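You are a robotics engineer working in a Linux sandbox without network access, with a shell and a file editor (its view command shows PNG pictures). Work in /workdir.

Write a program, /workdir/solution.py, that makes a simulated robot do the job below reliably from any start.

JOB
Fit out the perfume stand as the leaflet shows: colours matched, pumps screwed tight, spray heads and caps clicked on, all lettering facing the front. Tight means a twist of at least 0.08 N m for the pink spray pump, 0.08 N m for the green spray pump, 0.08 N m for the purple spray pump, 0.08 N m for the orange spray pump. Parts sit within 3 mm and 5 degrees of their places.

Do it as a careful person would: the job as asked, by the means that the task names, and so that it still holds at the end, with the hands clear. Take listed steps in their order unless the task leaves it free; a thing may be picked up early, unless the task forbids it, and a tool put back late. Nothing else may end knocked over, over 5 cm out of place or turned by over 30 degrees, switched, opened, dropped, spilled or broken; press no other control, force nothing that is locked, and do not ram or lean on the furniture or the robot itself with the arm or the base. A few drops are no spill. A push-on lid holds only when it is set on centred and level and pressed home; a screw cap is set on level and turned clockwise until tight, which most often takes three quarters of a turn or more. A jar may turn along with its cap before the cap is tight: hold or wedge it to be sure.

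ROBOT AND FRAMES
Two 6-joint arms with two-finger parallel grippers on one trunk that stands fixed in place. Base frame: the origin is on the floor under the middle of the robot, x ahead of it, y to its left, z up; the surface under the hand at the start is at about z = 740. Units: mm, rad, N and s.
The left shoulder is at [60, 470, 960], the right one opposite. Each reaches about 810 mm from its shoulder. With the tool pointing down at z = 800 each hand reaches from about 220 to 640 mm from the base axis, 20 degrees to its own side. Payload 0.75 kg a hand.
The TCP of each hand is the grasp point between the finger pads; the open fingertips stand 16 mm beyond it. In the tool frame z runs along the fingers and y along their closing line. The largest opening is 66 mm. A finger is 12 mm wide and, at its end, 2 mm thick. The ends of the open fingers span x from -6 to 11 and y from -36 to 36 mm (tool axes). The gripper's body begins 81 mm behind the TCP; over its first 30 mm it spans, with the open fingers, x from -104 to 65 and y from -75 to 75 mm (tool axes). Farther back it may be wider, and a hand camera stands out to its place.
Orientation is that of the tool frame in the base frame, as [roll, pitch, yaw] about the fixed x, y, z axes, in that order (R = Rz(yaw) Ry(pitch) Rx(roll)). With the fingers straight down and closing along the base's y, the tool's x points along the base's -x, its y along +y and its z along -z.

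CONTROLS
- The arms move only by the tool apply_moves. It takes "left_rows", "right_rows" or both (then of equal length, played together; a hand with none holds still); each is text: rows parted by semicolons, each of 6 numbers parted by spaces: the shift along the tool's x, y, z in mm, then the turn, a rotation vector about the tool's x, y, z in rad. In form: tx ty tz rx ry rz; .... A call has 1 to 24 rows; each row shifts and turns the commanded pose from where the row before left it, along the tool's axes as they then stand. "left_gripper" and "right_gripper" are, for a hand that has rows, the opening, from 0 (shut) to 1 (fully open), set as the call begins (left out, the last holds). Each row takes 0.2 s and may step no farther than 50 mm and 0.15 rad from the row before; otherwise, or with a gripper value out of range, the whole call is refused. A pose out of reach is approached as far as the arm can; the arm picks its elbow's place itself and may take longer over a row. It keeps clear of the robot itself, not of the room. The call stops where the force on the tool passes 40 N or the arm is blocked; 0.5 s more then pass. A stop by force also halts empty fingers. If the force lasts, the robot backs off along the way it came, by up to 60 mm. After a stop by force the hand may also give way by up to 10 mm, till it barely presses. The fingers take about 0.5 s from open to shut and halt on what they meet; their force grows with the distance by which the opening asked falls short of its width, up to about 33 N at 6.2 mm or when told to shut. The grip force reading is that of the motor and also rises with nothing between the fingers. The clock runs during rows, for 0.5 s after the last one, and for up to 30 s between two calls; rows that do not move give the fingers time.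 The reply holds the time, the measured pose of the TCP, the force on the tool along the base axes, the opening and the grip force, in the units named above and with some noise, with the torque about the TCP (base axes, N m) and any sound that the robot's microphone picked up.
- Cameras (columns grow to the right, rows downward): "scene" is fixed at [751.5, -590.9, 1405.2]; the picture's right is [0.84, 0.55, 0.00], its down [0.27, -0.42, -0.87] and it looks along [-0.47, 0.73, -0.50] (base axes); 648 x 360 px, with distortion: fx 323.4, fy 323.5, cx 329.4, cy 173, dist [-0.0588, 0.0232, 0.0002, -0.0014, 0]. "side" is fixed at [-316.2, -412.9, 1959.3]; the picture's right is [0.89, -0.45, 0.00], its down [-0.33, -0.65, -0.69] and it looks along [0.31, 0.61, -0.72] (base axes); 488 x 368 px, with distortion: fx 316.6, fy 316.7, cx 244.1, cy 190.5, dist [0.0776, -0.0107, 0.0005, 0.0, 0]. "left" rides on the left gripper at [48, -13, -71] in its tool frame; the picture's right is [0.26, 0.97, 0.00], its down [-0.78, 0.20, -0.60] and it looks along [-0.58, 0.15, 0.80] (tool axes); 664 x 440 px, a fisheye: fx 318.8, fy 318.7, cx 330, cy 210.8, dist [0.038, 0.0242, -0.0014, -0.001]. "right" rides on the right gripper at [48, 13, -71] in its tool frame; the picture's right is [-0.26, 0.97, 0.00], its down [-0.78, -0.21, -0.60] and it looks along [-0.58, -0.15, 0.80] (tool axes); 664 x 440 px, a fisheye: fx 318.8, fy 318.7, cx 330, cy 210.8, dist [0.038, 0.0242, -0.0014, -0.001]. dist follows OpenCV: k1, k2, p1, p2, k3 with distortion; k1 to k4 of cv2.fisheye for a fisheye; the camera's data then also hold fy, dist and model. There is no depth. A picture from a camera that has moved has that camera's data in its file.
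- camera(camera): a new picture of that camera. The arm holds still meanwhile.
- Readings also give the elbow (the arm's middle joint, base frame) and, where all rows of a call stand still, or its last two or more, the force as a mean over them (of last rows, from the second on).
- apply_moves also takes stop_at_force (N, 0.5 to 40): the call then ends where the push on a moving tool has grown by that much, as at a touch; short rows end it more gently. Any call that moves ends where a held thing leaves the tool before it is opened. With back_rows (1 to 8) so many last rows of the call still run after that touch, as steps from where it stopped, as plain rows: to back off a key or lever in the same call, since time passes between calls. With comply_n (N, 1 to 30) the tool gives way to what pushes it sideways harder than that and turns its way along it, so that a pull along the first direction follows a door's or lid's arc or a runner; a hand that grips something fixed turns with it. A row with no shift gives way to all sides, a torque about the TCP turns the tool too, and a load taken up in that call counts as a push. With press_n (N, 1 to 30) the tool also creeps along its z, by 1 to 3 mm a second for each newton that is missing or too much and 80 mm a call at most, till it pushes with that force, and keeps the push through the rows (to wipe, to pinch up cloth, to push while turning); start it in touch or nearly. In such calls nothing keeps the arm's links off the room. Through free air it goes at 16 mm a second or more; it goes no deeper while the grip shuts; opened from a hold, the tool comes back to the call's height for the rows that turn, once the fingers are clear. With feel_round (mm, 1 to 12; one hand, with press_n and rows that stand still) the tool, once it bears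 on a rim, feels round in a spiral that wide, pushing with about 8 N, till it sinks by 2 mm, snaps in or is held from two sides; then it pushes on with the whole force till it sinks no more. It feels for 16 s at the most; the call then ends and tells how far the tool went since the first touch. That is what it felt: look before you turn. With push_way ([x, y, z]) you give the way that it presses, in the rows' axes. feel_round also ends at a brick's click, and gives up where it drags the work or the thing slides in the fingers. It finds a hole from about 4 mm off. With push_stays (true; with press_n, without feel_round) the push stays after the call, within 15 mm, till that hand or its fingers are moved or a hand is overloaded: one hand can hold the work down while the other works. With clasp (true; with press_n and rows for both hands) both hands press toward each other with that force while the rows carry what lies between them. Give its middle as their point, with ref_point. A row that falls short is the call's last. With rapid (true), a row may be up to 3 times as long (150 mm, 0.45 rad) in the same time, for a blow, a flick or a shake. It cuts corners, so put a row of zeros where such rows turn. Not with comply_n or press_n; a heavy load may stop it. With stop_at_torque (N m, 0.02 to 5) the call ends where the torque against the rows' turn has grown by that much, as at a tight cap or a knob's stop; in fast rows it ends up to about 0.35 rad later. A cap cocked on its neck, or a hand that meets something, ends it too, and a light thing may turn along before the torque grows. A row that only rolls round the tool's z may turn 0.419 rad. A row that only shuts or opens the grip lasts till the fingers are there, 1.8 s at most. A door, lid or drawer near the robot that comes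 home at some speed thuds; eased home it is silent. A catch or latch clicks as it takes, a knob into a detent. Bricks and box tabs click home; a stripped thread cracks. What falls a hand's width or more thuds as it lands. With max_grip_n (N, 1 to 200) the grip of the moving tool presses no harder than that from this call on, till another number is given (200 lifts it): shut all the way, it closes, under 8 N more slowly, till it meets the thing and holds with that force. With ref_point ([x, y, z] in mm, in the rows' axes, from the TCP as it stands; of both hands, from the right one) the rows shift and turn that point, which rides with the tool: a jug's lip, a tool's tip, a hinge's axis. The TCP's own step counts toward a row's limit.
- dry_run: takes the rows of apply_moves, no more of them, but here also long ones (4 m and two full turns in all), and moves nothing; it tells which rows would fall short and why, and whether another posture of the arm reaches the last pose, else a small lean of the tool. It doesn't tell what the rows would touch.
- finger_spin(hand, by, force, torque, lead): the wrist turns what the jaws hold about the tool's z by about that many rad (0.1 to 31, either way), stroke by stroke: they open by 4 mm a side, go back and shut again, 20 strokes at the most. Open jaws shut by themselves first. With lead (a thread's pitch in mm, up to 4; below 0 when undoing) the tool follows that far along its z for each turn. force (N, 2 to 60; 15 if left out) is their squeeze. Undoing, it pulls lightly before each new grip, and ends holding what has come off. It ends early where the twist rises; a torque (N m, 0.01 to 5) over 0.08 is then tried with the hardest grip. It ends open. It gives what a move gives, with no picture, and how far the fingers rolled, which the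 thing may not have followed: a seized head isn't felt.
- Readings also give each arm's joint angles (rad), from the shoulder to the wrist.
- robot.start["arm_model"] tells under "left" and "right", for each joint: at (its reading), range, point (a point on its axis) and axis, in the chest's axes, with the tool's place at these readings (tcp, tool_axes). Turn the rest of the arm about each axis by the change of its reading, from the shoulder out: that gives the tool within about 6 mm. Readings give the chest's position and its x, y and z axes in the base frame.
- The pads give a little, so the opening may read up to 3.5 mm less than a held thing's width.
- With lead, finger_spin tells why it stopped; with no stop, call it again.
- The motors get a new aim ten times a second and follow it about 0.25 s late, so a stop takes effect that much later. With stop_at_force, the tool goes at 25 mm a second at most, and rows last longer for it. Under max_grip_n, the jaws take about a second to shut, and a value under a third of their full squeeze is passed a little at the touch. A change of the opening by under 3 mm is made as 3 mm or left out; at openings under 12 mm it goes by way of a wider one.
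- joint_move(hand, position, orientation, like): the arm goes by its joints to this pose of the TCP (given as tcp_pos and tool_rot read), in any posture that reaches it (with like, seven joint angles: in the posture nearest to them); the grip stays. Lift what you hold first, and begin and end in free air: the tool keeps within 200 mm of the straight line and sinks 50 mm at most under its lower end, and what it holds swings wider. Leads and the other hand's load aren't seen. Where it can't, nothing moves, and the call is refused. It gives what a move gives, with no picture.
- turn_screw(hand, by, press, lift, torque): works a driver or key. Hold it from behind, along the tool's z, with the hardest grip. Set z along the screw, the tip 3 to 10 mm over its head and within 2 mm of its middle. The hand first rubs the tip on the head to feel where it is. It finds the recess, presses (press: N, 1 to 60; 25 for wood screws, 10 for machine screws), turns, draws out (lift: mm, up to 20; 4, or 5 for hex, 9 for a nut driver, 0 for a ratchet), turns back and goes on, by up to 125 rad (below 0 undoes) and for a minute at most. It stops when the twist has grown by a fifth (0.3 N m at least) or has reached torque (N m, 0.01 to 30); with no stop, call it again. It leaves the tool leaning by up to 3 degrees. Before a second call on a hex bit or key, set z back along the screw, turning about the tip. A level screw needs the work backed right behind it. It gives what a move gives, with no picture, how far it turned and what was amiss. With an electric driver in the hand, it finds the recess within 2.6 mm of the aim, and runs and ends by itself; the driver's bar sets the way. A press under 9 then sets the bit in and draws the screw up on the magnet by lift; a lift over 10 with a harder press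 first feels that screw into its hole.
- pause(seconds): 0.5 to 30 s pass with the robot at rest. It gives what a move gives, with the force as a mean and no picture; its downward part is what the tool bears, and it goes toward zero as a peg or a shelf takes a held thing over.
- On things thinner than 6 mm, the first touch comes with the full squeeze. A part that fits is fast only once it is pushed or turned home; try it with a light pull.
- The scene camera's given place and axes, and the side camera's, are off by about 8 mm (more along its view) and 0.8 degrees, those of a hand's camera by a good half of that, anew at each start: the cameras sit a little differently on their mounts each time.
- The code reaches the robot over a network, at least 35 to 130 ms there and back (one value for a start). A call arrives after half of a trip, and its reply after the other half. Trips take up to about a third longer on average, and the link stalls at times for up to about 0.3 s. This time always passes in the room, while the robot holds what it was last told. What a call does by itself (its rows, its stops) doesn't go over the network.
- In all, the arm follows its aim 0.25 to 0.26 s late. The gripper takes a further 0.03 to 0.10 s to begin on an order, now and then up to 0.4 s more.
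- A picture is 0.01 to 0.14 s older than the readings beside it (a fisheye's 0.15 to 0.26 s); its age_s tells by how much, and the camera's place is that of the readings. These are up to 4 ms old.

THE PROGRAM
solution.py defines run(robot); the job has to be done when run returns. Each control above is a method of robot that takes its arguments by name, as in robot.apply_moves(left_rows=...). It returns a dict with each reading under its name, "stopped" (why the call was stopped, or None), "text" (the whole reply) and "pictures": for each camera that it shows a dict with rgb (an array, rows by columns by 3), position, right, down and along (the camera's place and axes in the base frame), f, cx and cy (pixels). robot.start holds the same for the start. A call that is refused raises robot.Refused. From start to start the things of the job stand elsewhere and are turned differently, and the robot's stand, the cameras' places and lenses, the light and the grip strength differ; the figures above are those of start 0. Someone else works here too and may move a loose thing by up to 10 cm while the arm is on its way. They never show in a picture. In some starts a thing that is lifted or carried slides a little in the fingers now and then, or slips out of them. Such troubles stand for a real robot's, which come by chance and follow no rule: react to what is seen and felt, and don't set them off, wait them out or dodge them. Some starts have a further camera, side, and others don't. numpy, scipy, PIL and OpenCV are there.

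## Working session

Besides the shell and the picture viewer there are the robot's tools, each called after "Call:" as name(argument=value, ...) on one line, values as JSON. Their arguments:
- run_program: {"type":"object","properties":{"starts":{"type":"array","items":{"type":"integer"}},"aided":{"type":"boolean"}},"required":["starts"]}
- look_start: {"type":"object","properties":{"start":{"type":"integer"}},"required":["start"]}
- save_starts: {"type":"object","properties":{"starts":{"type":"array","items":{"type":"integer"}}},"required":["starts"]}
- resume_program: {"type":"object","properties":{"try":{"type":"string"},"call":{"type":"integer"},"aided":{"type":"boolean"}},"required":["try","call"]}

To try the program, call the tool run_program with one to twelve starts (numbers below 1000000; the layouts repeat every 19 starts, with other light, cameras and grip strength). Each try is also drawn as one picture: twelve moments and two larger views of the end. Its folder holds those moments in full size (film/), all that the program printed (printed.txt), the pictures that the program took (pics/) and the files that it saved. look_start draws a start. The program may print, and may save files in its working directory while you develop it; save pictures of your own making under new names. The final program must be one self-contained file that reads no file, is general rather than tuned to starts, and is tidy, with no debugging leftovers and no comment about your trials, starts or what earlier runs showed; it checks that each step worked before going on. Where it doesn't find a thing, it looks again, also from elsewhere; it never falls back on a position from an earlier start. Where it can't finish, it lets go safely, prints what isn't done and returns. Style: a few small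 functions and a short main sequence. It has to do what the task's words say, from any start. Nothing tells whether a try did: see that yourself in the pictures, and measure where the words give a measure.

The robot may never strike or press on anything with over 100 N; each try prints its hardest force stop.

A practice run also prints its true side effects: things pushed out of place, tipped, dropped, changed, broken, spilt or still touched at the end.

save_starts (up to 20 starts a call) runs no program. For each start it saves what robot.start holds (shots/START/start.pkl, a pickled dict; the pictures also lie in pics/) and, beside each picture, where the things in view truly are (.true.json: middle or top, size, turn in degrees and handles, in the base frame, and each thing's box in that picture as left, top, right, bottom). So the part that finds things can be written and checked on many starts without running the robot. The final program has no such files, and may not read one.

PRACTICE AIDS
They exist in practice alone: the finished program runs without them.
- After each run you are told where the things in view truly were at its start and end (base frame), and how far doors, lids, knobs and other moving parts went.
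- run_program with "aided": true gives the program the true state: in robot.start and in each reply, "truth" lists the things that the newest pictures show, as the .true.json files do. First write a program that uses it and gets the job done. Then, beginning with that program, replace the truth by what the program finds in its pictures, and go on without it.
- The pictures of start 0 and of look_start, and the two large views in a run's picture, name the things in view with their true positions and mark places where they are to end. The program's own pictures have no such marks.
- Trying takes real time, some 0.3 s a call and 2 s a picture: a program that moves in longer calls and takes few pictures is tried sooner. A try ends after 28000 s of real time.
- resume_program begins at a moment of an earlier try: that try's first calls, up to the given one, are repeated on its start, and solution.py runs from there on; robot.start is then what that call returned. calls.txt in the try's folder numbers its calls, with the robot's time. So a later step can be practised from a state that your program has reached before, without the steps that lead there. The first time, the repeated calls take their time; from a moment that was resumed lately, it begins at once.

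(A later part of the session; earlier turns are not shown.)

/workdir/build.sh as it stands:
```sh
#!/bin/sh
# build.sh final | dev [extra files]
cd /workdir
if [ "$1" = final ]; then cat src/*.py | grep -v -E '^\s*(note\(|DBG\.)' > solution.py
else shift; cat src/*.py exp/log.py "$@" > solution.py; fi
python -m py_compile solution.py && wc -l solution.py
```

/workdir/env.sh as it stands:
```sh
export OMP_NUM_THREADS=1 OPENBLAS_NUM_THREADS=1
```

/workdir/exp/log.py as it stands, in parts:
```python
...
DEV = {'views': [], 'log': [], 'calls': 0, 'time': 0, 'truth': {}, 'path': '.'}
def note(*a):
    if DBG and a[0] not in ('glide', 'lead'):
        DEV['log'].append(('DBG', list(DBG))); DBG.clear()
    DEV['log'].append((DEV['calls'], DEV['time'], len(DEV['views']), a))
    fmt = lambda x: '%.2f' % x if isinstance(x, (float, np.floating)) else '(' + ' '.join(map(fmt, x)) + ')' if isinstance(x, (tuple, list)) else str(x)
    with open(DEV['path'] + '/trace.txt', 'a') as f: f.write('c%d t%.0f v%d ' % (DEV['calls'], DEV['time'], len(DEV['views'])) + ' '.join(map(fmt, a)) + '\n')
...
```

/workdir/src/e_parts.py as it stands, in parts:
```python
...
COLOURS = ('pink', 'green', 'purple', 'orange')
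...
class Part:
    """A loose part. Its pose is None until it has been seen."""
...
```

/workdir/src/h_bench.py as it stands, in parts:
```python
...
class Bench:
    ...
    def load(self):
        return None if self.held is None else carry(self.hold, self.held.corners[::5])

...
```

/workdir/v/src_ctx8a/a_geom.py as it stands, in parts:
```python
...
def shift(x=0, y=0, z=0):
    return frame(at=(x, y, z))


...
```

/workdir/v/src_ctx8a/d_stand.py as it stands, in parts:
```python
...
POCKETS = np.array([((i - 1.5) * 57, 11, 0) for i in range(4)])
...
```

```bash
cd /workdir && . ./env.sh && cat > exp/plate.py <<'EOF'
LIMIT = 400
_survey2 = survey
def survey(bench):
    _survey2(bench)
    for c in COLOURS:
        for k, h in (('bottle', -20), ('cap', 39.9)):
            p = Part(k, c); p.name = 'virtual ' + p.name
            p.pose = bench.stand @ shift(*POCKETS[COLOURS.index(c)] + Z * h); p.fitted = p.tight = True
            bench.parts['v' + k, c] = p
def show_truth(bench):
    t, s = DEV['truth'].get('name plate'), DEV['truth'].get('tester stand')
    note('TRUTH', t and {k: v for k, v in t.items() if k in ('centre', 'middle', 'yaw', 'tilt', 'turn')}, s and {k: v for k, v in s.items() if k in ('centre', 'middle', 'yaw', 'tilt', 'turn')})
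ROUNDS = [0]
def next_part(bench):
    p = bench.parts['plate', 'gold']
    if p.fitted:
        show_truth(bench); ROUNDS[0] += 1
        if ROUNDS[0] >= 3 or DEV['time'] > 300: return None
        p.fitted = False; p.inspected = True
    return p if p.mishaps < 5 else None
EOF
./build.sh dev exp/plate.py && python - <<'EOF'
import pickle,glob
D=pickle.load(open(glob.glob('/workdir/runs/020_start57/dev.pkl')[0],'rb'))
print(D['truth'].get('name plate'));print(D['truth'].keys())
EOF
grep -n SURVEYED runs/020_*/trace.txt
```

```text
1855 solution.py
{'name': 'name plate', 'centre': [314.0, 358.0, 799.0], 'size': [120.0, 3.0, 22.0], 'yaw': -90.0, 'tilt': 1, 'foot_top_z': [787.0, 811.0]}
dict_keys(['tester stand', 'pink perfume bottle', 'green perfume bottle', 'purple perfume bottle', 'orange perfume bottle', 'name plate', 'pink spray pump', 'pink spray head', 'pink perfume cap', 'green spray pump', 'green spray head', 'green perfume cap', 'purple spray pump', 'purple spray head', 'purple perfume cap', 'orange spray pump', 'orange spray head', 'orange perfume cap', 'pump board', 'heater plug', 'bottle board', 'perfume stand leaflet', 'blue towel'])
runs/020_start57/trace.txt:18:c59 t106 v28 SURVEYED 46 cpu 31.51
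runs/020_start59/trace.txt:18:c59 t99 v28 SURVEYED 37 cpu 30.28
runs/020_start66/trace.txt:18:c59 t99 v28 SURVEYED 43 cpu 33.06
runs/020_start67/trace.txt:18:c59 t103 v28 SURVEYED 30 cpu 32.82
```

Call:
run_program(starts=[76,77,78,79,80,82,86,87,88,90,91,94], aided=true)

```text
start 76: the program ran to its end; ended at 405 s after 252 calls; force stops 0; side effects: none; picture: runs/021_start76/film.png
truly, at the start (base frame, mm): tester stand middle [395.0, 93.0, 755.0], turned 110.0 degrees; pink perfume bottle middle [543.0, 400.0, 775.0], turned -121.0 degrees; green perfume bottle middle [356.0, 369.0, 783.0], turned -77.0 degrees; purple perfume bottle middle [480.0, 330.0, 783.0], turned 9.0 degrees; orange perfume bottle middle [368.0, 310.0, 783.0], turned -134.0 degrees; name plate middle [315.0, 358.0, 760.0], turned -91.0 degrees; pink spray pump middle [490.0, -138.0, 791.0], turned -90.0 degrees; pink spray head middle [350.0, -228.0, 755.0], turned -90.0 degrees; pink perfume cap middle [415.0, -183.0, 767.0], turned -90.0 degrees; green spray pump middle [490.0, -228.0, 791.0], turned -90.0 degrees; green spray head middle [350.0, -93.0, 755.0], turned -90.0 degrees; green perfume cap middle [415.0, -138.0, 767.0], turned -90.0 degrees; purple spray pump middle [490.0, -93.0, 791.0], turned -90.0 degrees; purple spray head middle [350.0, -182.0, 755.0], turned -90.0 degrees; purple perfume cap middle [415.0, -228.0, 767.0], turned -90.0 degrees; orange spray pump middle [490.0, -183.0, 791.0], turned -90.0 degrees
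truly, at the end (base frame, mm): tester stand middle [395.0, 93.0, 755.0], turned 110.0 degrees; pink perfume bottle middle [543.0, 400.0, 775.0], turned -121.0 degrees; green perfume bottle middle [355.0, 369.0, 783.0], turned -77.0 degrees; purple perfume bottle middle [479.0, 330.0, 783.0], turned 9.0 degrees; orange perfume bottle middle [368.0, 310.0, 783.0], turned -134.0 degrees; name plate middle [272.0, 357.0, 741.0], turned -88.0 degrees; pink spray pump middle [490.0, -138.0, 791.0], turned -90.0 degrees; pink spray head middle [350.0, -228.0, 755.0], turned -90.0 degrees; pink perfume cap middle [415.0, -183.0, 767.0], turned -90.0 degrees; green spray pump middle [490.0, -228.0, 791.0], turned -90.0 degrees; green spray head middle [350.0, -93.0, 755.0], turned -90.0 degrees; green perfume cap middle [415.0, -138.0, 767.0], turned -90.0 degrees; purple spray pump middle [490.0, -93.0, 791.0], turned -90.0 degrees; purple spray head middle [350.0, -182.0, 755.0], turned -90.0 degrees; purple perfume cap middle [415.0, -228.0, 767.0], turned -90.0 degrees; orange spray pump middle [490.0, -183.0, 791.0], turned -90.0 degrees
the gold plate does not go into its seat
the gold plate does not go into its rest
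the gold plate is not where it was

start 77: the program ran to its end; ended at 275 s after 164 calls; force stops 0; side effects: none; picture: runs/021_start77/film.png
truly, at the start (base frame, mm): tester stand middle [416.0, 142.0, 755.0], turned -108.0 degrees; pink perfume bottle middle [561.0, 455.0, 775.0], turned 112.0 degrees; green perfume bottle middle [415.0, 447.0, 783.0], turned -123.0 degrees; purple perfume bottle middle [453.0, 358.0, 783.0], turned -132.0 degrees; orange perfume bottle middle [346.0, 313.0, 783.0], turned -26.0 degrees; name plate middle [277.0, 388.0, 760.0], turned -95.0 degrees; pink spray pump middle [440.0, -87.0, 791.0], turned -90.0 degrees; pink spray head middle [300.0, -177.0, 755.0], turned -90.0 degrees; pink perfume cap middle [365.0, -132.0, 767.0], turned -90.0 degrees; green spray pump middle [440.0, -177.0, 791.0], turned -90.0 degrees; green spray head middle [300.0, -42.0, 755.0], turned -90.0 degrees; green perfume cap middle [365.0, -87.0, 767.0], turned -90.0 degrees; purple spray pump middle [440.0, -42.0, 791.0], turned -90.0 degrees; purple spray head middle [300.0, -132.0, 755.0], turned -90.0 degrees; purple perfume cap middle [365.0, -177.0, 767.0], turned -90.0 degrees; orange spray pump middle [440.0, -132.0, 791.0], turned -90.0 degrees
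truly, at the end (base frame, mm): tester stand middle [415.0, 142.0, 755.0], turned -108.0 degrees; pink perfume bottle middle [561.0, 455.0, 775.0], turned 112.0 degrees; green perfume bottle middle [414.0, 447.0, 783.0], turned -123.0 degrees; purple perfume bottle middle [452.0, 358.0, 783.0], turned -132.0 degrees; orange perfume bottle middle [357.0, 253.0, 756.0], turned -1.0 degrees; name plate middle [388.0, 150.0, 772.0], turned -108.0 degrees; pink spray pump middle [440.0, -87.0, 791.0], turned -90.0 degrees; pink spray head middle [300.0, -177.0, 755.0], turned -90.0 degrees; pink perfume cap middle [365.0, -132.0, 767.0], turned -90.0 degrees; green spray pump middle [440.0, -177.0, 791.0], turned -90.0 degrees; green spray head middle [300.0, -42.0, 755.0], turned -90.0 degrees; green perfume cap middle [365.0, -87.0, 767.0], turned -90.0 degrees; purple spray pump middle [440.0, -42.0, 791.0], turned -90.0 degrees; purple spray head middle [300.0, -132.0, 755.0], turned -90.0 degrees; purple perfume cap middle [365.0, -177.0, 767.0], turned -90.0 degrees; orange spray pump middle [440.0, -132.0, 791.0], turned -90.0 degrees
Not done: pink bottle, green bottle, purple bottle, orange bottle, pink pump, green pump, purple pump, orange pump, pink head, green head, purple head, orange head, pink cap, green cap, purple cap, orange cap

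start 78: the program ran to its end; ended at 286 s after 168 calls; force stops 0; side effects: none; picture: runs/021_start78/film.png
truly, at the start (base frame, mm): tester stand middle [498.0, 52.0, 755.0], turned 85.0 degrees; pink perfume bottle middle [642.0, 319.0, 775.0], turned -39.0 degrees; green perfume bottle middle [379.0, 408.0, 756.0], turned 121.0 degrees; purple perfume bottle middle [544.0, 229.0, 783.0], turned -68.0 degrees; orange perfume bottle middle [447.0, 218.0, 783.0], turned -4.0 degrees; name plate middle [362.0, 268.0, 760.0], turned -89.0 degrees; pink spray pump middle [540.0, -187.0, 791.0], turned -90.0 degrees; pink spray head middle [400.0, -278.0, 755.0], turned -90.0 degrees; pink perfume cap middle [465.0, -233.0, 767.0], turned -90.0 degrees; green spray pump middle [540.0, -278.0, 791.0], turned -90.0 degrees; green spray head middle [400.0, -143.0, 755.0], turned -90.0 degrees; green perfume cap middle [465.0, -188.0, 767.0], turned -90.0 degrees; purple spray pump middle [540.0, -143.0, 791.0], turned -90.0 degrees; purple spray head middle [400.0, -233.0, 755.0], turned -90.0 degrees; purple perfume cap middle [481.0, -294.0, 761.0], turned 149.0 degrees; orange spray pump middle [540.0, -233.0, 791.0], turned -90.0 degrees
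truly, at the end (base frame, mm): tester stand middle [498.0, 52.0, 755.0], turned 85.0 degrees; pink perfume bottle middle [642.0, 319.0, 775.0], turned -39.0 degrees; green perfume bottle middle [379.0, 408.0, 756.0], turned 121.0 degrees; purple perfume bottle middle [544.0, 229.0, 783.0], turned -67.0 degrees; orange perfume bottle middle [447.0, 218.0, 783.0], turned -3.0 degrees; name plate middle [526.0, 49.0, 772.0], turned 85.0 degrees; pink spray pump middle [540.0, -187.0, 791.0], turned -90.0 degrees; pink spray head middle [400.0, -278.0, 755.0], turned -90.0 degrees; pink perfume cap middle [465.0, -233.0, 767.0], turned -90.0 degrees; green spray pump middle [540.0, -278.0, 791.0], turned -90.0 degrees; green spray head middle [400.0, -143.0, 755.0], turned -90.0 degrees; green perfume cap middle [465.0, -188.0, 767.0], turned -90.0 degrees; purple spray pump middle [540.0, -143.0, 791.0], turned -90.0 degrees; purple spray head middle [400.0, -233.0, 755.0], turned -90.0 degrees; purple perfume cap middle [481.0, -294.0, 761.0], turned 149.0 degrees; orange spray pump middle [540.0, -233.0, 791.0], turned -90.0 degrees
Not done: pink bottle, green bottle, purple bottle, orange bottle, pink pump, green pump, purple pump, orange pump, pink head, green head, purple head, orange head, pink cap, green cap, purple cap, orange cap

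start 79: the program ran to its end; ended at 269 s after 160 calls; force stops 0; side effects: none; picture: runs/021_start79/film.png
truly, at the start (base frame, mm): tester stand middle [323.0, -9.0, 755.0], turned -113.0 degrees; pink perfume bottle middle [481.0, 287.0, 775.0], turned 153.0 degrees; green perfume bottle middle [269.0, 273.0, 783.0], turned 46.0 degrees; purple perfume bottle middle [394.0, 189.0, 783.0], turned -95.0 degrees; orange perfume bottle middle [248.0, 102.0, 756.0], turned -22.0 degrees; name plate middle [235.0, 231.0, 760.0], turned -86.0 degrees; pink spray pump middle [390.0, -238.0, 791.0], turned -90.0 degrees; pink spray head middle [249.0, -346.0, 755.0], turned -115.0 degrees; pink perfume cap middle [315.0, -283.0, 767.0], turned -90.0 degrees; green spray pump middle [390.0, -328.0, 791.0], turned -90.0 degrees; green spray head middle [250.0, -193.0, 755.0], turned -90.0 degrees; green perfume cap middle [315.0, -238.0, 767.0], turned -90.0 degrees; purple spray pump middle [390.0, -193.0, 791.0], turned -90.0 degrees; purple spray head middle [250.0, -283.0, 755.0], turned -90.0 degrees; purple perfume cap middle [315.0, -328.0, 767.0], turned -90.0 degrees; orange spray pump middle [390.0, -283.0, 791.0], turned -90.0 degrees
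truly, at the end (base frame, mm): tester stand middle [323.0, -9.0, 755.0], turned -113.0 degrees; pink perfume bottle middle [481.0, 287.0, 775.0], turned 153.0 degrees; green perfume bottle middle [268.0, 273.0, 783.0], turned 46.0 degrees; purple perfume bottle middle [393.0, 189.0, 783.0], turned -95.0 degrees; orange perfume bottle middle [248.0, 102.0, 756.0], turned -22.0 degrees; name plate middle [297.0, 3.0, 772.0], turned -113.0 degrees; pink spray pump middle [390.0, -238.0, 791.0], turned -90.0 degrees; pink spray head middle [249.0, -346.0, 755.0], turned -115.0 degrees; pink perfume cap middle [315.0, -283.0, 767.0], turned -90.0 degrees; green spray pump middle [390.0, -328.0, 791.0], turned -90.0 degrees; green spray head middle [250.0, -193.0, 755.0], turned -90.0 degrees; green perfume cap middle [315.0, -238.0, 767.0], turned -90.0 degrees; purple spray pump middle [390.0, -193.0, 791.0], turned -90.0 degrees; purple spray head middle [250.0, -283.0, 755.0], turned -90.0 degrees; purple perfume cap middle [315.0, -328.0, 767.0], turned -90.0 degrees; orange spray pump middle [390.0, -283.0, 791.0], turned -90.0 degrees
Not done: pink bottle, green bottle, purple bottle, orange bottle, pink pump, green pump, purple pump, orange pump, pink head, green head, purple head, orange head, pink cap, green cap, purple cap, orange cap

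start 80: the program ran to its end; ended at 280 s after 165 calls; force stops 0; side effects: none; picture: runs/021_start80/film.png
truly, at the start (base frame, mm): tester stand middle [320.0, -74.0, 755.0], turned -90.0 degrees; pink perfume bottle middle [411.0, 70.0, 775.0], turned -166.0 degrees; green perfume bottle middle [344.0, 259.0, 783.0], turned 49.0 degrees; purple perfume bottle middle [397.0, 147.0, 783.0], turned -95.0 degrees; orange perfume bottle middle [298.0, 179.0, 783.0], turned -176.0 degrees; name plate middle [216.0, 220.0, 760.0], turned -98.0 degrees; pink spray pump middle [375.0, -290.0, 791.0], turned -93.0 degrees; pink spray head middle [231.0, -373.0, 755.0], turned -93.0 degrees; pink perfume cap middle [298.0, -331.0, 767.0], turned -93.0 degrees; green spray pump middle [371.0, -380.0, 791.0], turned -93.0 degrees; green spray head middle [237.0, -238.0, 755.0], turned -93.0 degrees; green perfume cap middle [300.0, -286.0, 767.0], turned -93.0 degrees; purple spray pump middle [377.0, -245.0, 791.0], turned -93.0 degrees; purple spray head middle [233.0, -328.0, 755.0], turned -93.0 degrees; purple perfume cap middle [296.0, -376.0, 767.0], turned -93.0 degrees; orange spray pump middle [373.0, -335.0, 791.0], turned -93.0 degrees
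truly, at the end (base frame, mm): tester stand middle [320.0, -74.0, 755.0], turned -90.0 degrees; pink perfume bottle middle [411.0, 70.0, 775.0], turned -166.0 degrees; green perfume bottle middle [344.0, 259.0, 783.0], turned 49.0 degrees; purple perfume bottle middle [397.0, 147.0, 783.0], turned -95.0 degrees; orange perfume bottle middle [298.0, 179.0, 783.0], turned -176.0 degrees; name plate middle [291.0, -75.0, 772.0], turned -89.0 degrees; pink spray pump middle [375.0, -290.0, 791.0], turned -93.0 degrees; pink spray head middle [231.0, -373.0, 755.0], turned -93.0 degrees; pink perfume cap middle [298.0, -331.0, 767.0], turned -93.0 degrees; green spray pump middle [371.0, -380.0, 791.0], turned -93.0 degrees; green spray head middle [237.0, -238.0, 755.0], turned -93.0 degrees; green perfume cap middle [300.0, -286.0, 767.0], turned -93.0 degrees; purple spray pump middle [377.0, -245.0, 791.0], turned -93.0 degrees; purple spray head middle [233.0, -328.0, 755.0], turned -93.0 degrees; purple perfume cap middle [296.0, -376.0, 767.0], turned -93.0 degrees; orange spray pump middle [373.0, -335.0, 791.0], turned -93.0 degrees
Not done: pink bottle, green bottle, purple bottle, orange bottle, pink pump, green pump, purple pump, orange pump, pink head, green head, purple head, orange head, pink cap, green cap, purple cap, orange cap

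start 82: the program ran to its end; ended at 324 s after 188 calls; force stops 0; side effects: none; picture: runs/021_start82/film.png
truly, at the start (base frame, mm): tester stand middle [353.0, -57.0, 755.0], turned -86.0 degrees; pink perfume bottle middle [504.0, 207.0, 775.0], turned 107.0 degrees; green perfume bottle middle [297.0, 248.0, 783.0], turned 85.0 degrees; purple perfume bottle middle [484.0, 93.0, 756.0], turned 29.0 degrees; orange perfume bottle middle [335.0, 158.0, 783.0], turned -88.0 degrees; name plate middle [260.0, 181.0, 760.0], turned -81.0 degrees; pink spray pump middle [429.0, -287.0, 791.0], turned -93.0 degrees; pink spray head middle [284.0, -368.0, 755.0], turned -93.0 degrees; pink perfume cap middle [351.0, -327.0, 767.0], turned -93.0 degrees; green spray pump middle [423.0, -376.0, 791.0], turned -93.0 degrees; green spray head middle [291.0, -234.0, 755.0], turned -93.0 degrees; green perfume cap middle [354.0, -282.0, 767.0], turned -93.0 degrees; purple spray pump middle [431.0, -242.0, 791.0], turned -93.0 degrees; purple spray head middle [286.0, -324.0, 755.0], turned -93.0 degrees; purple perfume cap middle [331.0, -386.0, 761.0], turned -176.0 degrees; orange spray pump middle [426.0, -332.0, 791.0], turned -93.0 degrees
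truly, at the end (base frame, mm): tester stand middle [353.0, -57.0, 755.0], turned -86.0 degrees; pink perfume bottle middle [504.0, 207.0, 775.0], turned 107.0 degrees; green perfume bottle middle [297.0, 247.0, 783.0], turned 85.0 degrees; purple perfume bottle middle [484.0, 93.0, 756.0], turned 29.0 degrees; orange perfume bottle middle [335.0, 156.0, 783.0], turned -87.0 degrees; name plate middle [324.0, -58.0, 772.0], turned -86.0 degrees; pink spray pump middle [429.0, -287.0, 791.0], turned -93.0 degrees; pink spray head middle [284.0, -368.0, 755.0], turned -93.0 degrees; pink perfume cap middle [351.0, -327.0, 767.0], turned -93.0 degrees; green spray pump middle [423.0, -376.0, 791.0], turned -93.0 degrees; green spray head middle [291.0, -234.0, 755.0], turned -93.0 degrees; green perfume cap middle [354.0, -282.0, 767.0], turned -93.0 degrees; purple spray pump middle [431.0, -242.0, 791.0], turned -93.0 degrees; purple spray head middle [286.0, -324.0, 755.0], turned -93.0 degrees; purple perfume cap middle [331.0, -386.0, 761.0], turned -176.0 degrees; orange spray pump middle [426.0, -332.0, 791.0], turned -93.0 degrees
the left hand finds no free way
the right arm was stopped in row 7 (right hand): the held thing left the tool; the commanded pose is now the measured one
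Not done: pink bottle, green bottle, purple bottle, orange bottle, pink pump, green pump, purple pump, orange pump, pink head, green head, purple head, orange head, pink cap, green cap, purple cap, orange cap

start 86: the program ran to its end; ended at 287 s after 165 calls; force stops 0; side effects: none; picture: runs/021_start86/film.png
truly, at the start (base frame, mm): tester stand middle [316.0, 55.0, 755.0], turned -140.0 degrees; pink perfume bottle middle [401.0, 330.0, 783.0], turned 121.0 degrees; green perfume bottle middle [291.0, 401.0, 756.0], turned 167.0 degrees; purple perfume bottle middle [445.0, 247.0, 756.0], turned -89.0 degrees; orange perfume bottle middle [243.0, 300.0, 783.0], turned 79.0 degrees; name plate middle [209.0, 286.0, 760.0], turned -92.0 degrees; pink spray pump middle [390.0, -188.0, 791.0], turned -90.0 degrees; pink spray head middle [250.0, -278.0, 755.0], turned -90.0 degrees; pink perfume cap middle [315.0, -233.0, 767.0], turned -90.0 degrees; green spray pump middle [390.0, -278.0, 791.0], turned -90.0 degrees; green spray head middle [250.0, -143.0, 755.0], turned -90.0 degrees; green perfume cap middle [315.0, -188.0, 767.0], turned -90.0 degrees; purple spray pump middle [356.0, -112.0, 753.0], turned 156.0 degrees; purple spray head middle [250.0, -233.0, 755.0], turned -90.0 degrees; purple perfume cap middle [315.0, -278.0, 767.0], turned -90.0 degrees; orange spray pump middle [390.0, -233.0, 791.0], turned -90.0 degrees
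truly, at the end (base frame, mm): tester stand middle [316.0, 55.0, 755.0], turned -140.0 degrees; pink perfume bottle middle [400.0, 331.0, 783.0], turned 121.0 degrees; green perfume bottle middle [291.0, 401.0, 756.0], turned 167.0 degrees; purple perfume bottle middle [445.0, 247.0, 756.0], turned -89.0 degrees; orange perfume bottle middle [241.0, 300.0, 783.0], turned 80.0 degrees; name plate middle [297.0, 76.0, 772.0], turned -140.0 degrees; pink spray pump middle [390.0, -188.0, 791.0], turned -90.0 degrees; pink spray head middle [250.0, -278.0, 755.0], turned -90.0 degrees; pink perfume cap middle [315.0, -233.0, 767.0], turned -90.0 degrees; green spray pump middle [390.0, -278.0, 791.0], turned -90.0 degrees; green spray head middle [250.0, -143.0, 755.0], turned -90.0 degrees; green perfume cap middle [315.0, -188.0, 767.0], turned -90.0 degrees; purple spray pump middle [356.0, -112.0, 753.0], turned 156.0 degrees; purple spray head middle [250.0, -233.0, 755.0], turned -90.0 degrees; purple perfume cap middle [315.0, -278.0, 767.0], turned -90.0 degrees; orange spray pump middle [390.0, -233.0, 791.0], turned -90.0 degrees
Not done: pink bottle, green bottle, purple bottle, orange bottle, pink pump, green pump, purple pump, orange pump, pink head, green head, purple head, orange head, pink cap, green cap, purple cap, orange cap

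start 87: the program ran to its end; ended at 318 s after 185 calls; force stops 0; side effects: none; picture: runs/021_start87/film.png
truly, at the start (base frame, mm): tester stand middle [452.0, 92.0, 755.0], turned 102.0 degrees; pink perfume bottle middle [643.0, 391.0, 775.0], turned 45.0 degrees; green perfume bottle middle [376.0, 419.0, 783.0], turned -176.0 degrees; purple perfume bottle middle [491.0, 254.0, 756.0], turned -153.0 degrees; orange perfume bottle middle [383.0, 301.0, 783.0], turned -142.0 degrees; name plate middle [313.0, 327.0, 760.0], turned -74.0 degrees; pink spray pump middle [474.0, -141.0, 791.0], turned -91.0 degrees; pink spray head middle [333.0, -229.0, 755.0], turned -91.0 degrees; pink perfume cap middle [398.0, -185.0, 767.0], turned -91.0 degrees; green spray pump middle [473.0, -231.0, 791.0], turned -91.0 degrees; green spray head middle [335.0, -94.0, 755.0], turned -91.0 degrees; green perfume cap middle [399.0, -140.0, 767.0], turned -91.0 degrees; purple spray pump middle [447.0, -92.0, 763.0], turned -113.0 degrees; purple spray head middle [333.0, -184.0, 755.0], turned -91.0 degrees; purple perfume cap middle [398.0, -230.0, 767.0], turned -91.0 degrees; orange spray pump middle [473.0, -186.0, 791.0], turned -91.0 degrees
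truly, at the end (base frame, mm): tester stand middle [452.0, 92.0, 755.0], turned 102.0 degrees; pink perfume bottle middle [643.0, 391.0, 775.0], turned 45.0 degrees; green perfume bottle middle [375.0, 419.0, 783.0], turned -176.0 degrees; purple perfume bottle middle [491.0, 254.0, 756.0], turned -153.0 degrees; orange perfume bottle middle [439.0, 242.0, 767.0], turned -171.0 degrees; name plate middle [481.0, 98.0, 772.0], turned 102.0 degrees; pink spray pump middle [474.0, -141.0, 791.0], turned -91.0 degrees; pink spray head middle [333.0, -229.0, 755.0], turned -91.0 degrees; pink perfume cap middle [398.0, -185.0, 767.0], turned -91.0 degrees; green spray pump middle [473.0, -231.0, 791.0], turned -91.0 degrees; green spray head middle [335.0, -94.0, 755.0], turned -91.0 degrees; green perfume cap middle [399.0, -140.0, 767.0], turned -91.0 degrees; purple spray pump middle [447.0, -92.0, 763.0], turned -113.0 degrees; purple spray head middle [333.0, -184.0, 755.0], turned -91.0 degrees; purple perfume cap middle [398.0, -230.0, 767.0], turned -91.0 degrees; orange spray pump middle [473.0, -186.0, 791.0], turned -91.0 degrees
things are not as they seemed
Not done: pink bottle, green bottle, purple bottle, orange bottle, pink pump, green pump, purple pump, orange pump, pink head, green head, purple head, orange head, pink cap, green cap, purple cap, orange cap

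start 88: the program ran to its end; ended at 283 s after 167 calls; force stops 0; side effects: none; picture: runs/021_start88/film.png
truly, at the start (base frame, mm): tester stand middle [408.0, -43.0, 755.0], turned -103.0 degrees; pink perfume bottle middle [659.0, 238.0, 775.0], turned 107.0 degrees; green perfume bottle middle [415.0, 231.0, 783.0], turned -149.0 degrees; purple perfume bottle middle [476.0, 246.0, 783.0], turned -127.0 degrees; orange perfume bottle middle [355.0, 204.0, 783.0], turned -59.0 degrees; name plate middle [303.0, 200.0, 760.0], turned -94.0 degrees; pink spray pump middle [490.0, -287.0, 791.0], turned -90.0 degrees; pink spray head middle [350.0, -377.0, 755.0], turned -90.0 degrees; pink perfume cap middle [415.0, -332.0, 767.0], turned -90.0 degrees; green spray pump middle [490.0, -377.0, 791.0], turned -90.0 degrees; green spray head middle [336.0, -228.0, 755.0], turned -66.0 degrees; green perfume cap middle [415.0, -287.0, 767.0], turned -90.0 degrees; purple spray pump middle [490.0, -243.0, 791.0], turned -90.0 degrees; purple spray head middle [338.0, -346.0, 755.0], turned -33.0 degrees; purple perfume cap middle [415.0, -377.0, 767.0], turned -90.0 degrees; orange spray pump middle [490.0, -332.0, 791.0], turned -90.0 degrees
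truly, at the end (base frame, mm): tester stand middle [407.0, -44.0, 755.0], turned -103.0 degrees; pink perfume bottle middle [659.0, 238.0, 775.0], turned 107.0 degrees; green perfume bottle middle [415.0, 231.0, 783.0], turned -149.0 degrees; purple perfume bottle middle [476.0, 246.0, 783.0], turned -127.0 degrees; orange perfume bottle middle [355.0, 205.0, 783.0], turned -59.0 degrees; name plate middle [380.0, -37.0, 772.0], turned -103.0 degrees; pink spray pump middle [490.0, -287.0, 791.0], turned -90.0 degrees; pink spray head middle [350.0, -377.0, 755.0], turned -90.0 degrees; pink perfume cap middle [415.0, -332.0, 767.0], turned -90.0 degrees; green spray pump middle [490.0, -377.0, 791.0], turned -90.0 degrees; green spray head middle [336.0, -228.0, 755.0], turned -66.0 degrees; green perfume cap middle [415.0, -287.0, 767.0], turned -90.0 degrees; purple spray pump middle [490.0, -243.0, 791.0], turned -90.0 degrees; purple spray head middle [338.0, -346.0, 755.0], turned -33.0 degrees; purple perfume cap middle [415.0, -377.0, 767.0], turned -90.0 degrees; orange spray pump middle [490.0, -332.0, 791.0], turned -90.0 degrees
Not done: pink bottle, green bottle, purple bottle, orange bottle, pink pump, green pump, purple pump, orange pump, pink head, green head, purple head, orange head, pink cap, green cap, purple cap, orange cap

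start 90: the program ran to its end; ended at 299 s after 180 calls; force stops 0; side effects: none; picture: runs/021_start90/film.png
truly, at the start (base frame, mm): tester stand middle [456.0, -11.0, 755.0], turned -79.0 degrees; pink perfume bottle middle [578.0, 122.0, 775.0], turned 130.0 degrees; green perfume bottle middle [451.0, 381.0, 756.0], turned 22.0 degrees; purple perfume bottle middle [668.0, 286.0, 775.0], turned 108.0 degrees; orange perfume bottle middle [423.0, 223.0, 783.0], turned -164.0 degrees; name plate middle [385.0, 240.0, 760.0], turned -90.0 degrees; pink spray pump middle [540.0, -237.0, 791.0], turned -90.0 degrees; pink spray head middle [400.0, -327.0, 755.0], turned -90.0 degrees; pink perfume cap middle [465.0, -282.0, 767.0], turned -90.0 degrees; green spray pump middle [540.0, -327.0, 791.0], turned -90.0 degrees; green spray head middle [400.0, -192.0, 755.0], turned -90.0 degrees; green perfume cap middle [465.0, -237.0, 767.0], turned -90.0 degrees; purple spray pump middle [540.0, -192.0, 791.0], turned -90.0 degrees; purple spray head middle [400.0, -282.0, 755.0], turned -90.0 degrees; purple perfume cap middle [465.0, -327.0, 767.0], turned -90.0 degrees; orange spray pump middle [540.0, -282.0, 791.0], turned -90.0 degrees
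truly, at the end (base frame, mm): tester stand middle [456.0, -11.0, 755.0], turned -79.0 degrees; pink perfume bottle middle [578.0, 122.0, 775.0], turned 130.0 degrees; green perfume bottle middle [451.0, 381.0, 756.0], turned 22.0 degrees; purple perfume bottle middle [668.0, 286.0, 775.0], turned 108.0 degrees; orange perfume bottle middle [423.0, 223.0, 783.0], turned -164.0 degrees; name plate middle [428.0, -16.0, 772.0], turned -79.0 degrees; pink spray pump middle [540.0, -237.0, 791.0], turned -90.0 degrees; pink spray head middle [400.0, -327.0, 755.0], turned -90.0 degrees; pink perfume cap middle [465.0, -282.0, 767.0], turned -90.0 degrees; green spray pump middle [540.0, -327.0, 791.0], turned -90.0 degrees; green spray head middle [400.0, -192.0, 755.0], turned -90.0 degrees; green perfume cap middle [465.0, -237.0, 767.0], turned -90.0 degrees; purple spray pump middle [540.0, -192.0, 791.0], turned -90.0 degrees; purple spray head middle [400.0, -282.0, 755.0], turned -90.0 degrees; purple perfume cap middle [465.0, -327.0, 767.0], turned -90.0 degrees; orange spray pump middle [540.0, -282.0, 791.0], turned -90.0 degrees
Not done: pink bottle, green bottle, purple bottle, orange bottle, pink pump, green pump, purple pump, orange pump, pink head, green head, purple head, orange head, pink cap, green cap, purple cap, orange cap

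start 91: the program ran to its end; ended at 257 s after 156 calls; force stops 0; side effects: none; picture: runs/021_start91/film.png
truly, at the start (base frame, mm): tester stand middle [512.0, 140.0, 755.0], turned -105.0 degrees; pink perfume bottle middle [572.0, 391.0, 783.0], turned 131.0 degrees; green perfume bottle middle [436.0, 464.0, 783.0], turned -70.0 degrees; purple perfume bottle middle [637.0, 382.0, 756.0], turned -100.0 degrees; orange perfume bottle middle [465.0, 341.0, 783.0], turned 143.0 degrees; name plate middle [395.0, 396.0, 760.0], turned -83.0 degrees; pink spray pump middle [540.0, -88.0, 791.0], turned -90.0 degrees; pink spray head middle [381.0, -197.0, 755.0], turned -116.0 degrees; pink perfume cap middle [465.0, -133.0, 767.0], turned -90.0 degrees; green spray pump middle [540.0, -178.0, 791.0], turned -90.0 degrees; green spray head middle [400.0, -43.0, 755.0], turned -90.0 degrees; green perfume cap middle [465.0, -88.0, 767.0], turned -90.0 degrees; purple spray pump middle [540.0, -43.0, 791.0], turned -90.0 degrees; purple spray head middle [400.0, -133.0, 755.0], turned -90.0 degrees; purple perfume cap middle [465.0, -178.0, 767.0], turned -90.0 degrees; orange spray pump middle [540.0, -133.0, 791.0], turned -90.0 degrees
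truly, at the end (base frame, mm): tester stand middle [512.0, 140.0, 755.0], turned -105.0 degrees; pink perfume bottle middle [572.0, 391.0, 783.0], turned 131.0 degrees; green perfume bottle middle [436.0, 464.0, 783.0], turned -70.0 degrees; purple perfume bottle middle [637.0, 382.0, 756.0], turned -100.0 degrees; orange perfume bottle middle [465.0, 341.0, 783.0], turned 143.0 degrees; name plate middle [484.0, 148.0, 772.0], turned -105.0 degrees; pink spray pump middle [540.0, -88.0, 791.0], turned -90.0 degrees; pink spray head middle [381.0, -197.0, 755.0], turned -116.0 degrees; pink perfume cap middle [465.0, -133.0, 767.0], turned -90.0 degrees; green spray pump middle [540.0, -178.0, 791.0], turned -90.0 degrees; green spray head middle [400.0, -43.0, 755.0], turned -90.0 degrees; green perfume cap middle [465.0, -88.0, 767.0], turned -90.0 degrees; purple spray pump middle [540.0, -43.0, 791.0], turned -90.0 degrees; purple spray head middle [400.0, -133.0, 755.0], turned -90.0 degrees; purple perfume cap middle [465.0, -178.0, 767.0], turned -90.0 degrees; orange spray pump middle [540.0, -133.0, 791.0], turned -90.0 degrees
Not done: pink bottle, green bottle, purple bottle, orange bottle, pink pump, green pump, purple pump, orange pump, pink head, green head, purple head, orange head, pink cap, green cap, purple cap, orange cap

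start 94: the program ran to its end; ended at 286 s after 166 calls; force stops 0; side effects: none; picture: runs/021_start94/film.png
truly, at the start (base frame, mm): tester stand middle [344.0, -81.0, 755.0], turned 159.0 degrees; pink perfume bottle middle [472.0, 82.0, 775.0], turned 165.0 degrees; green perfume bottle middle [327.0, 84.0, 756.0], turned 82.0 degrees; purple perfume bottle middle [510.0, 283.0, 756.0], turned -69.0 degrees; orange perfume bottle middle [336.0, 240.0, 783.0], turned 128.0 degrees; name plate middle [263.0, 215.0, 760.0], turned -95.0 degrees; pink spray pump middle [432.0, -278.0, 791.0], turned -89.0 degrees; pink spray head middle [294.0, -371.0, 755.0], turned -89.0 degrees; pink perfume cap middle [358.0, -325.0, 767.0], turned -89.0 degrees; green spray pump middle [434.0, -368.0, 791.0], turned -89.0 degrees; green spray head middle [283.0, -228.0, 755.0], turned -137.0 degrees; green perfume cap middle [357.0, -280.0, 767.0], turned -89.0 degrees; purple spray pump middle [432.0, -233.0, 791.0], turned -89.0 degrees; purple spray head middle [293.0, -326.0, 755.0], turned -89.0 degrees; purple perfume cap middle [359.0, -370.0, 767.0], turned -89.0 degrees; orange spray pump middle [433.0, -323.0, 791.0], turned -89.0 degrees
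truly, at the end (base frame, mm): tester stand middle [344.0, -81.0, 755.0], turned 159.0 degrees; pink perfume bottle middle [472.0, 82.0, 775.0], turned 165.0 degrees; green perfume bottle middle [327.0, 84.0, 756.0], turned 82.0 degrees; purple perfume bottle middle [510.0, 283.0, 756.0], turned -69.0 degrees; orange perfume bottle middle [336.0, 240.0, 783.0], turned 128.0 degrees; name plate middle [355.0, -54.0, 772.0], turned 159.0 degrees; pink spray pump middle [432.0, -278.0, 791.0], turned -89.0 degrees; pink spray head middle [294.0, -371.0, 755.0], turned -89.0 degrees; pink perfume cap middle [358.0, -325.0, 767.0], turned -89.0 degrees; green spray pump middle [434.0, -368.0, 791.0], turned -89.0 degrees; green spray head middle [283.0, -228.0, 755.0], turned -137.0 degrees; green perfume cap middle [357.0, -280.0, 767.0], turned -89.0 degrees; purple spray pump middle [432.0, -233.0, 791.0], turned -89.0 degrees; purple spray head middle [293.0, -326.0, 755.0], turned -89.0 degrees; purple perfume cap middle [359.0, -370.0, 767.0], turned -89.0 degrees; orange spray pump middle [433.0, -323.0, 791.0], turned -89.0 degrees
Not done: pink bottle, green bottle, purple bottle, orange bottle, pink pump, green pump, purple pump, orange pump, pink head, green head, purple head, orange head, pink cap, green cap, purple cap, orange cap
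```

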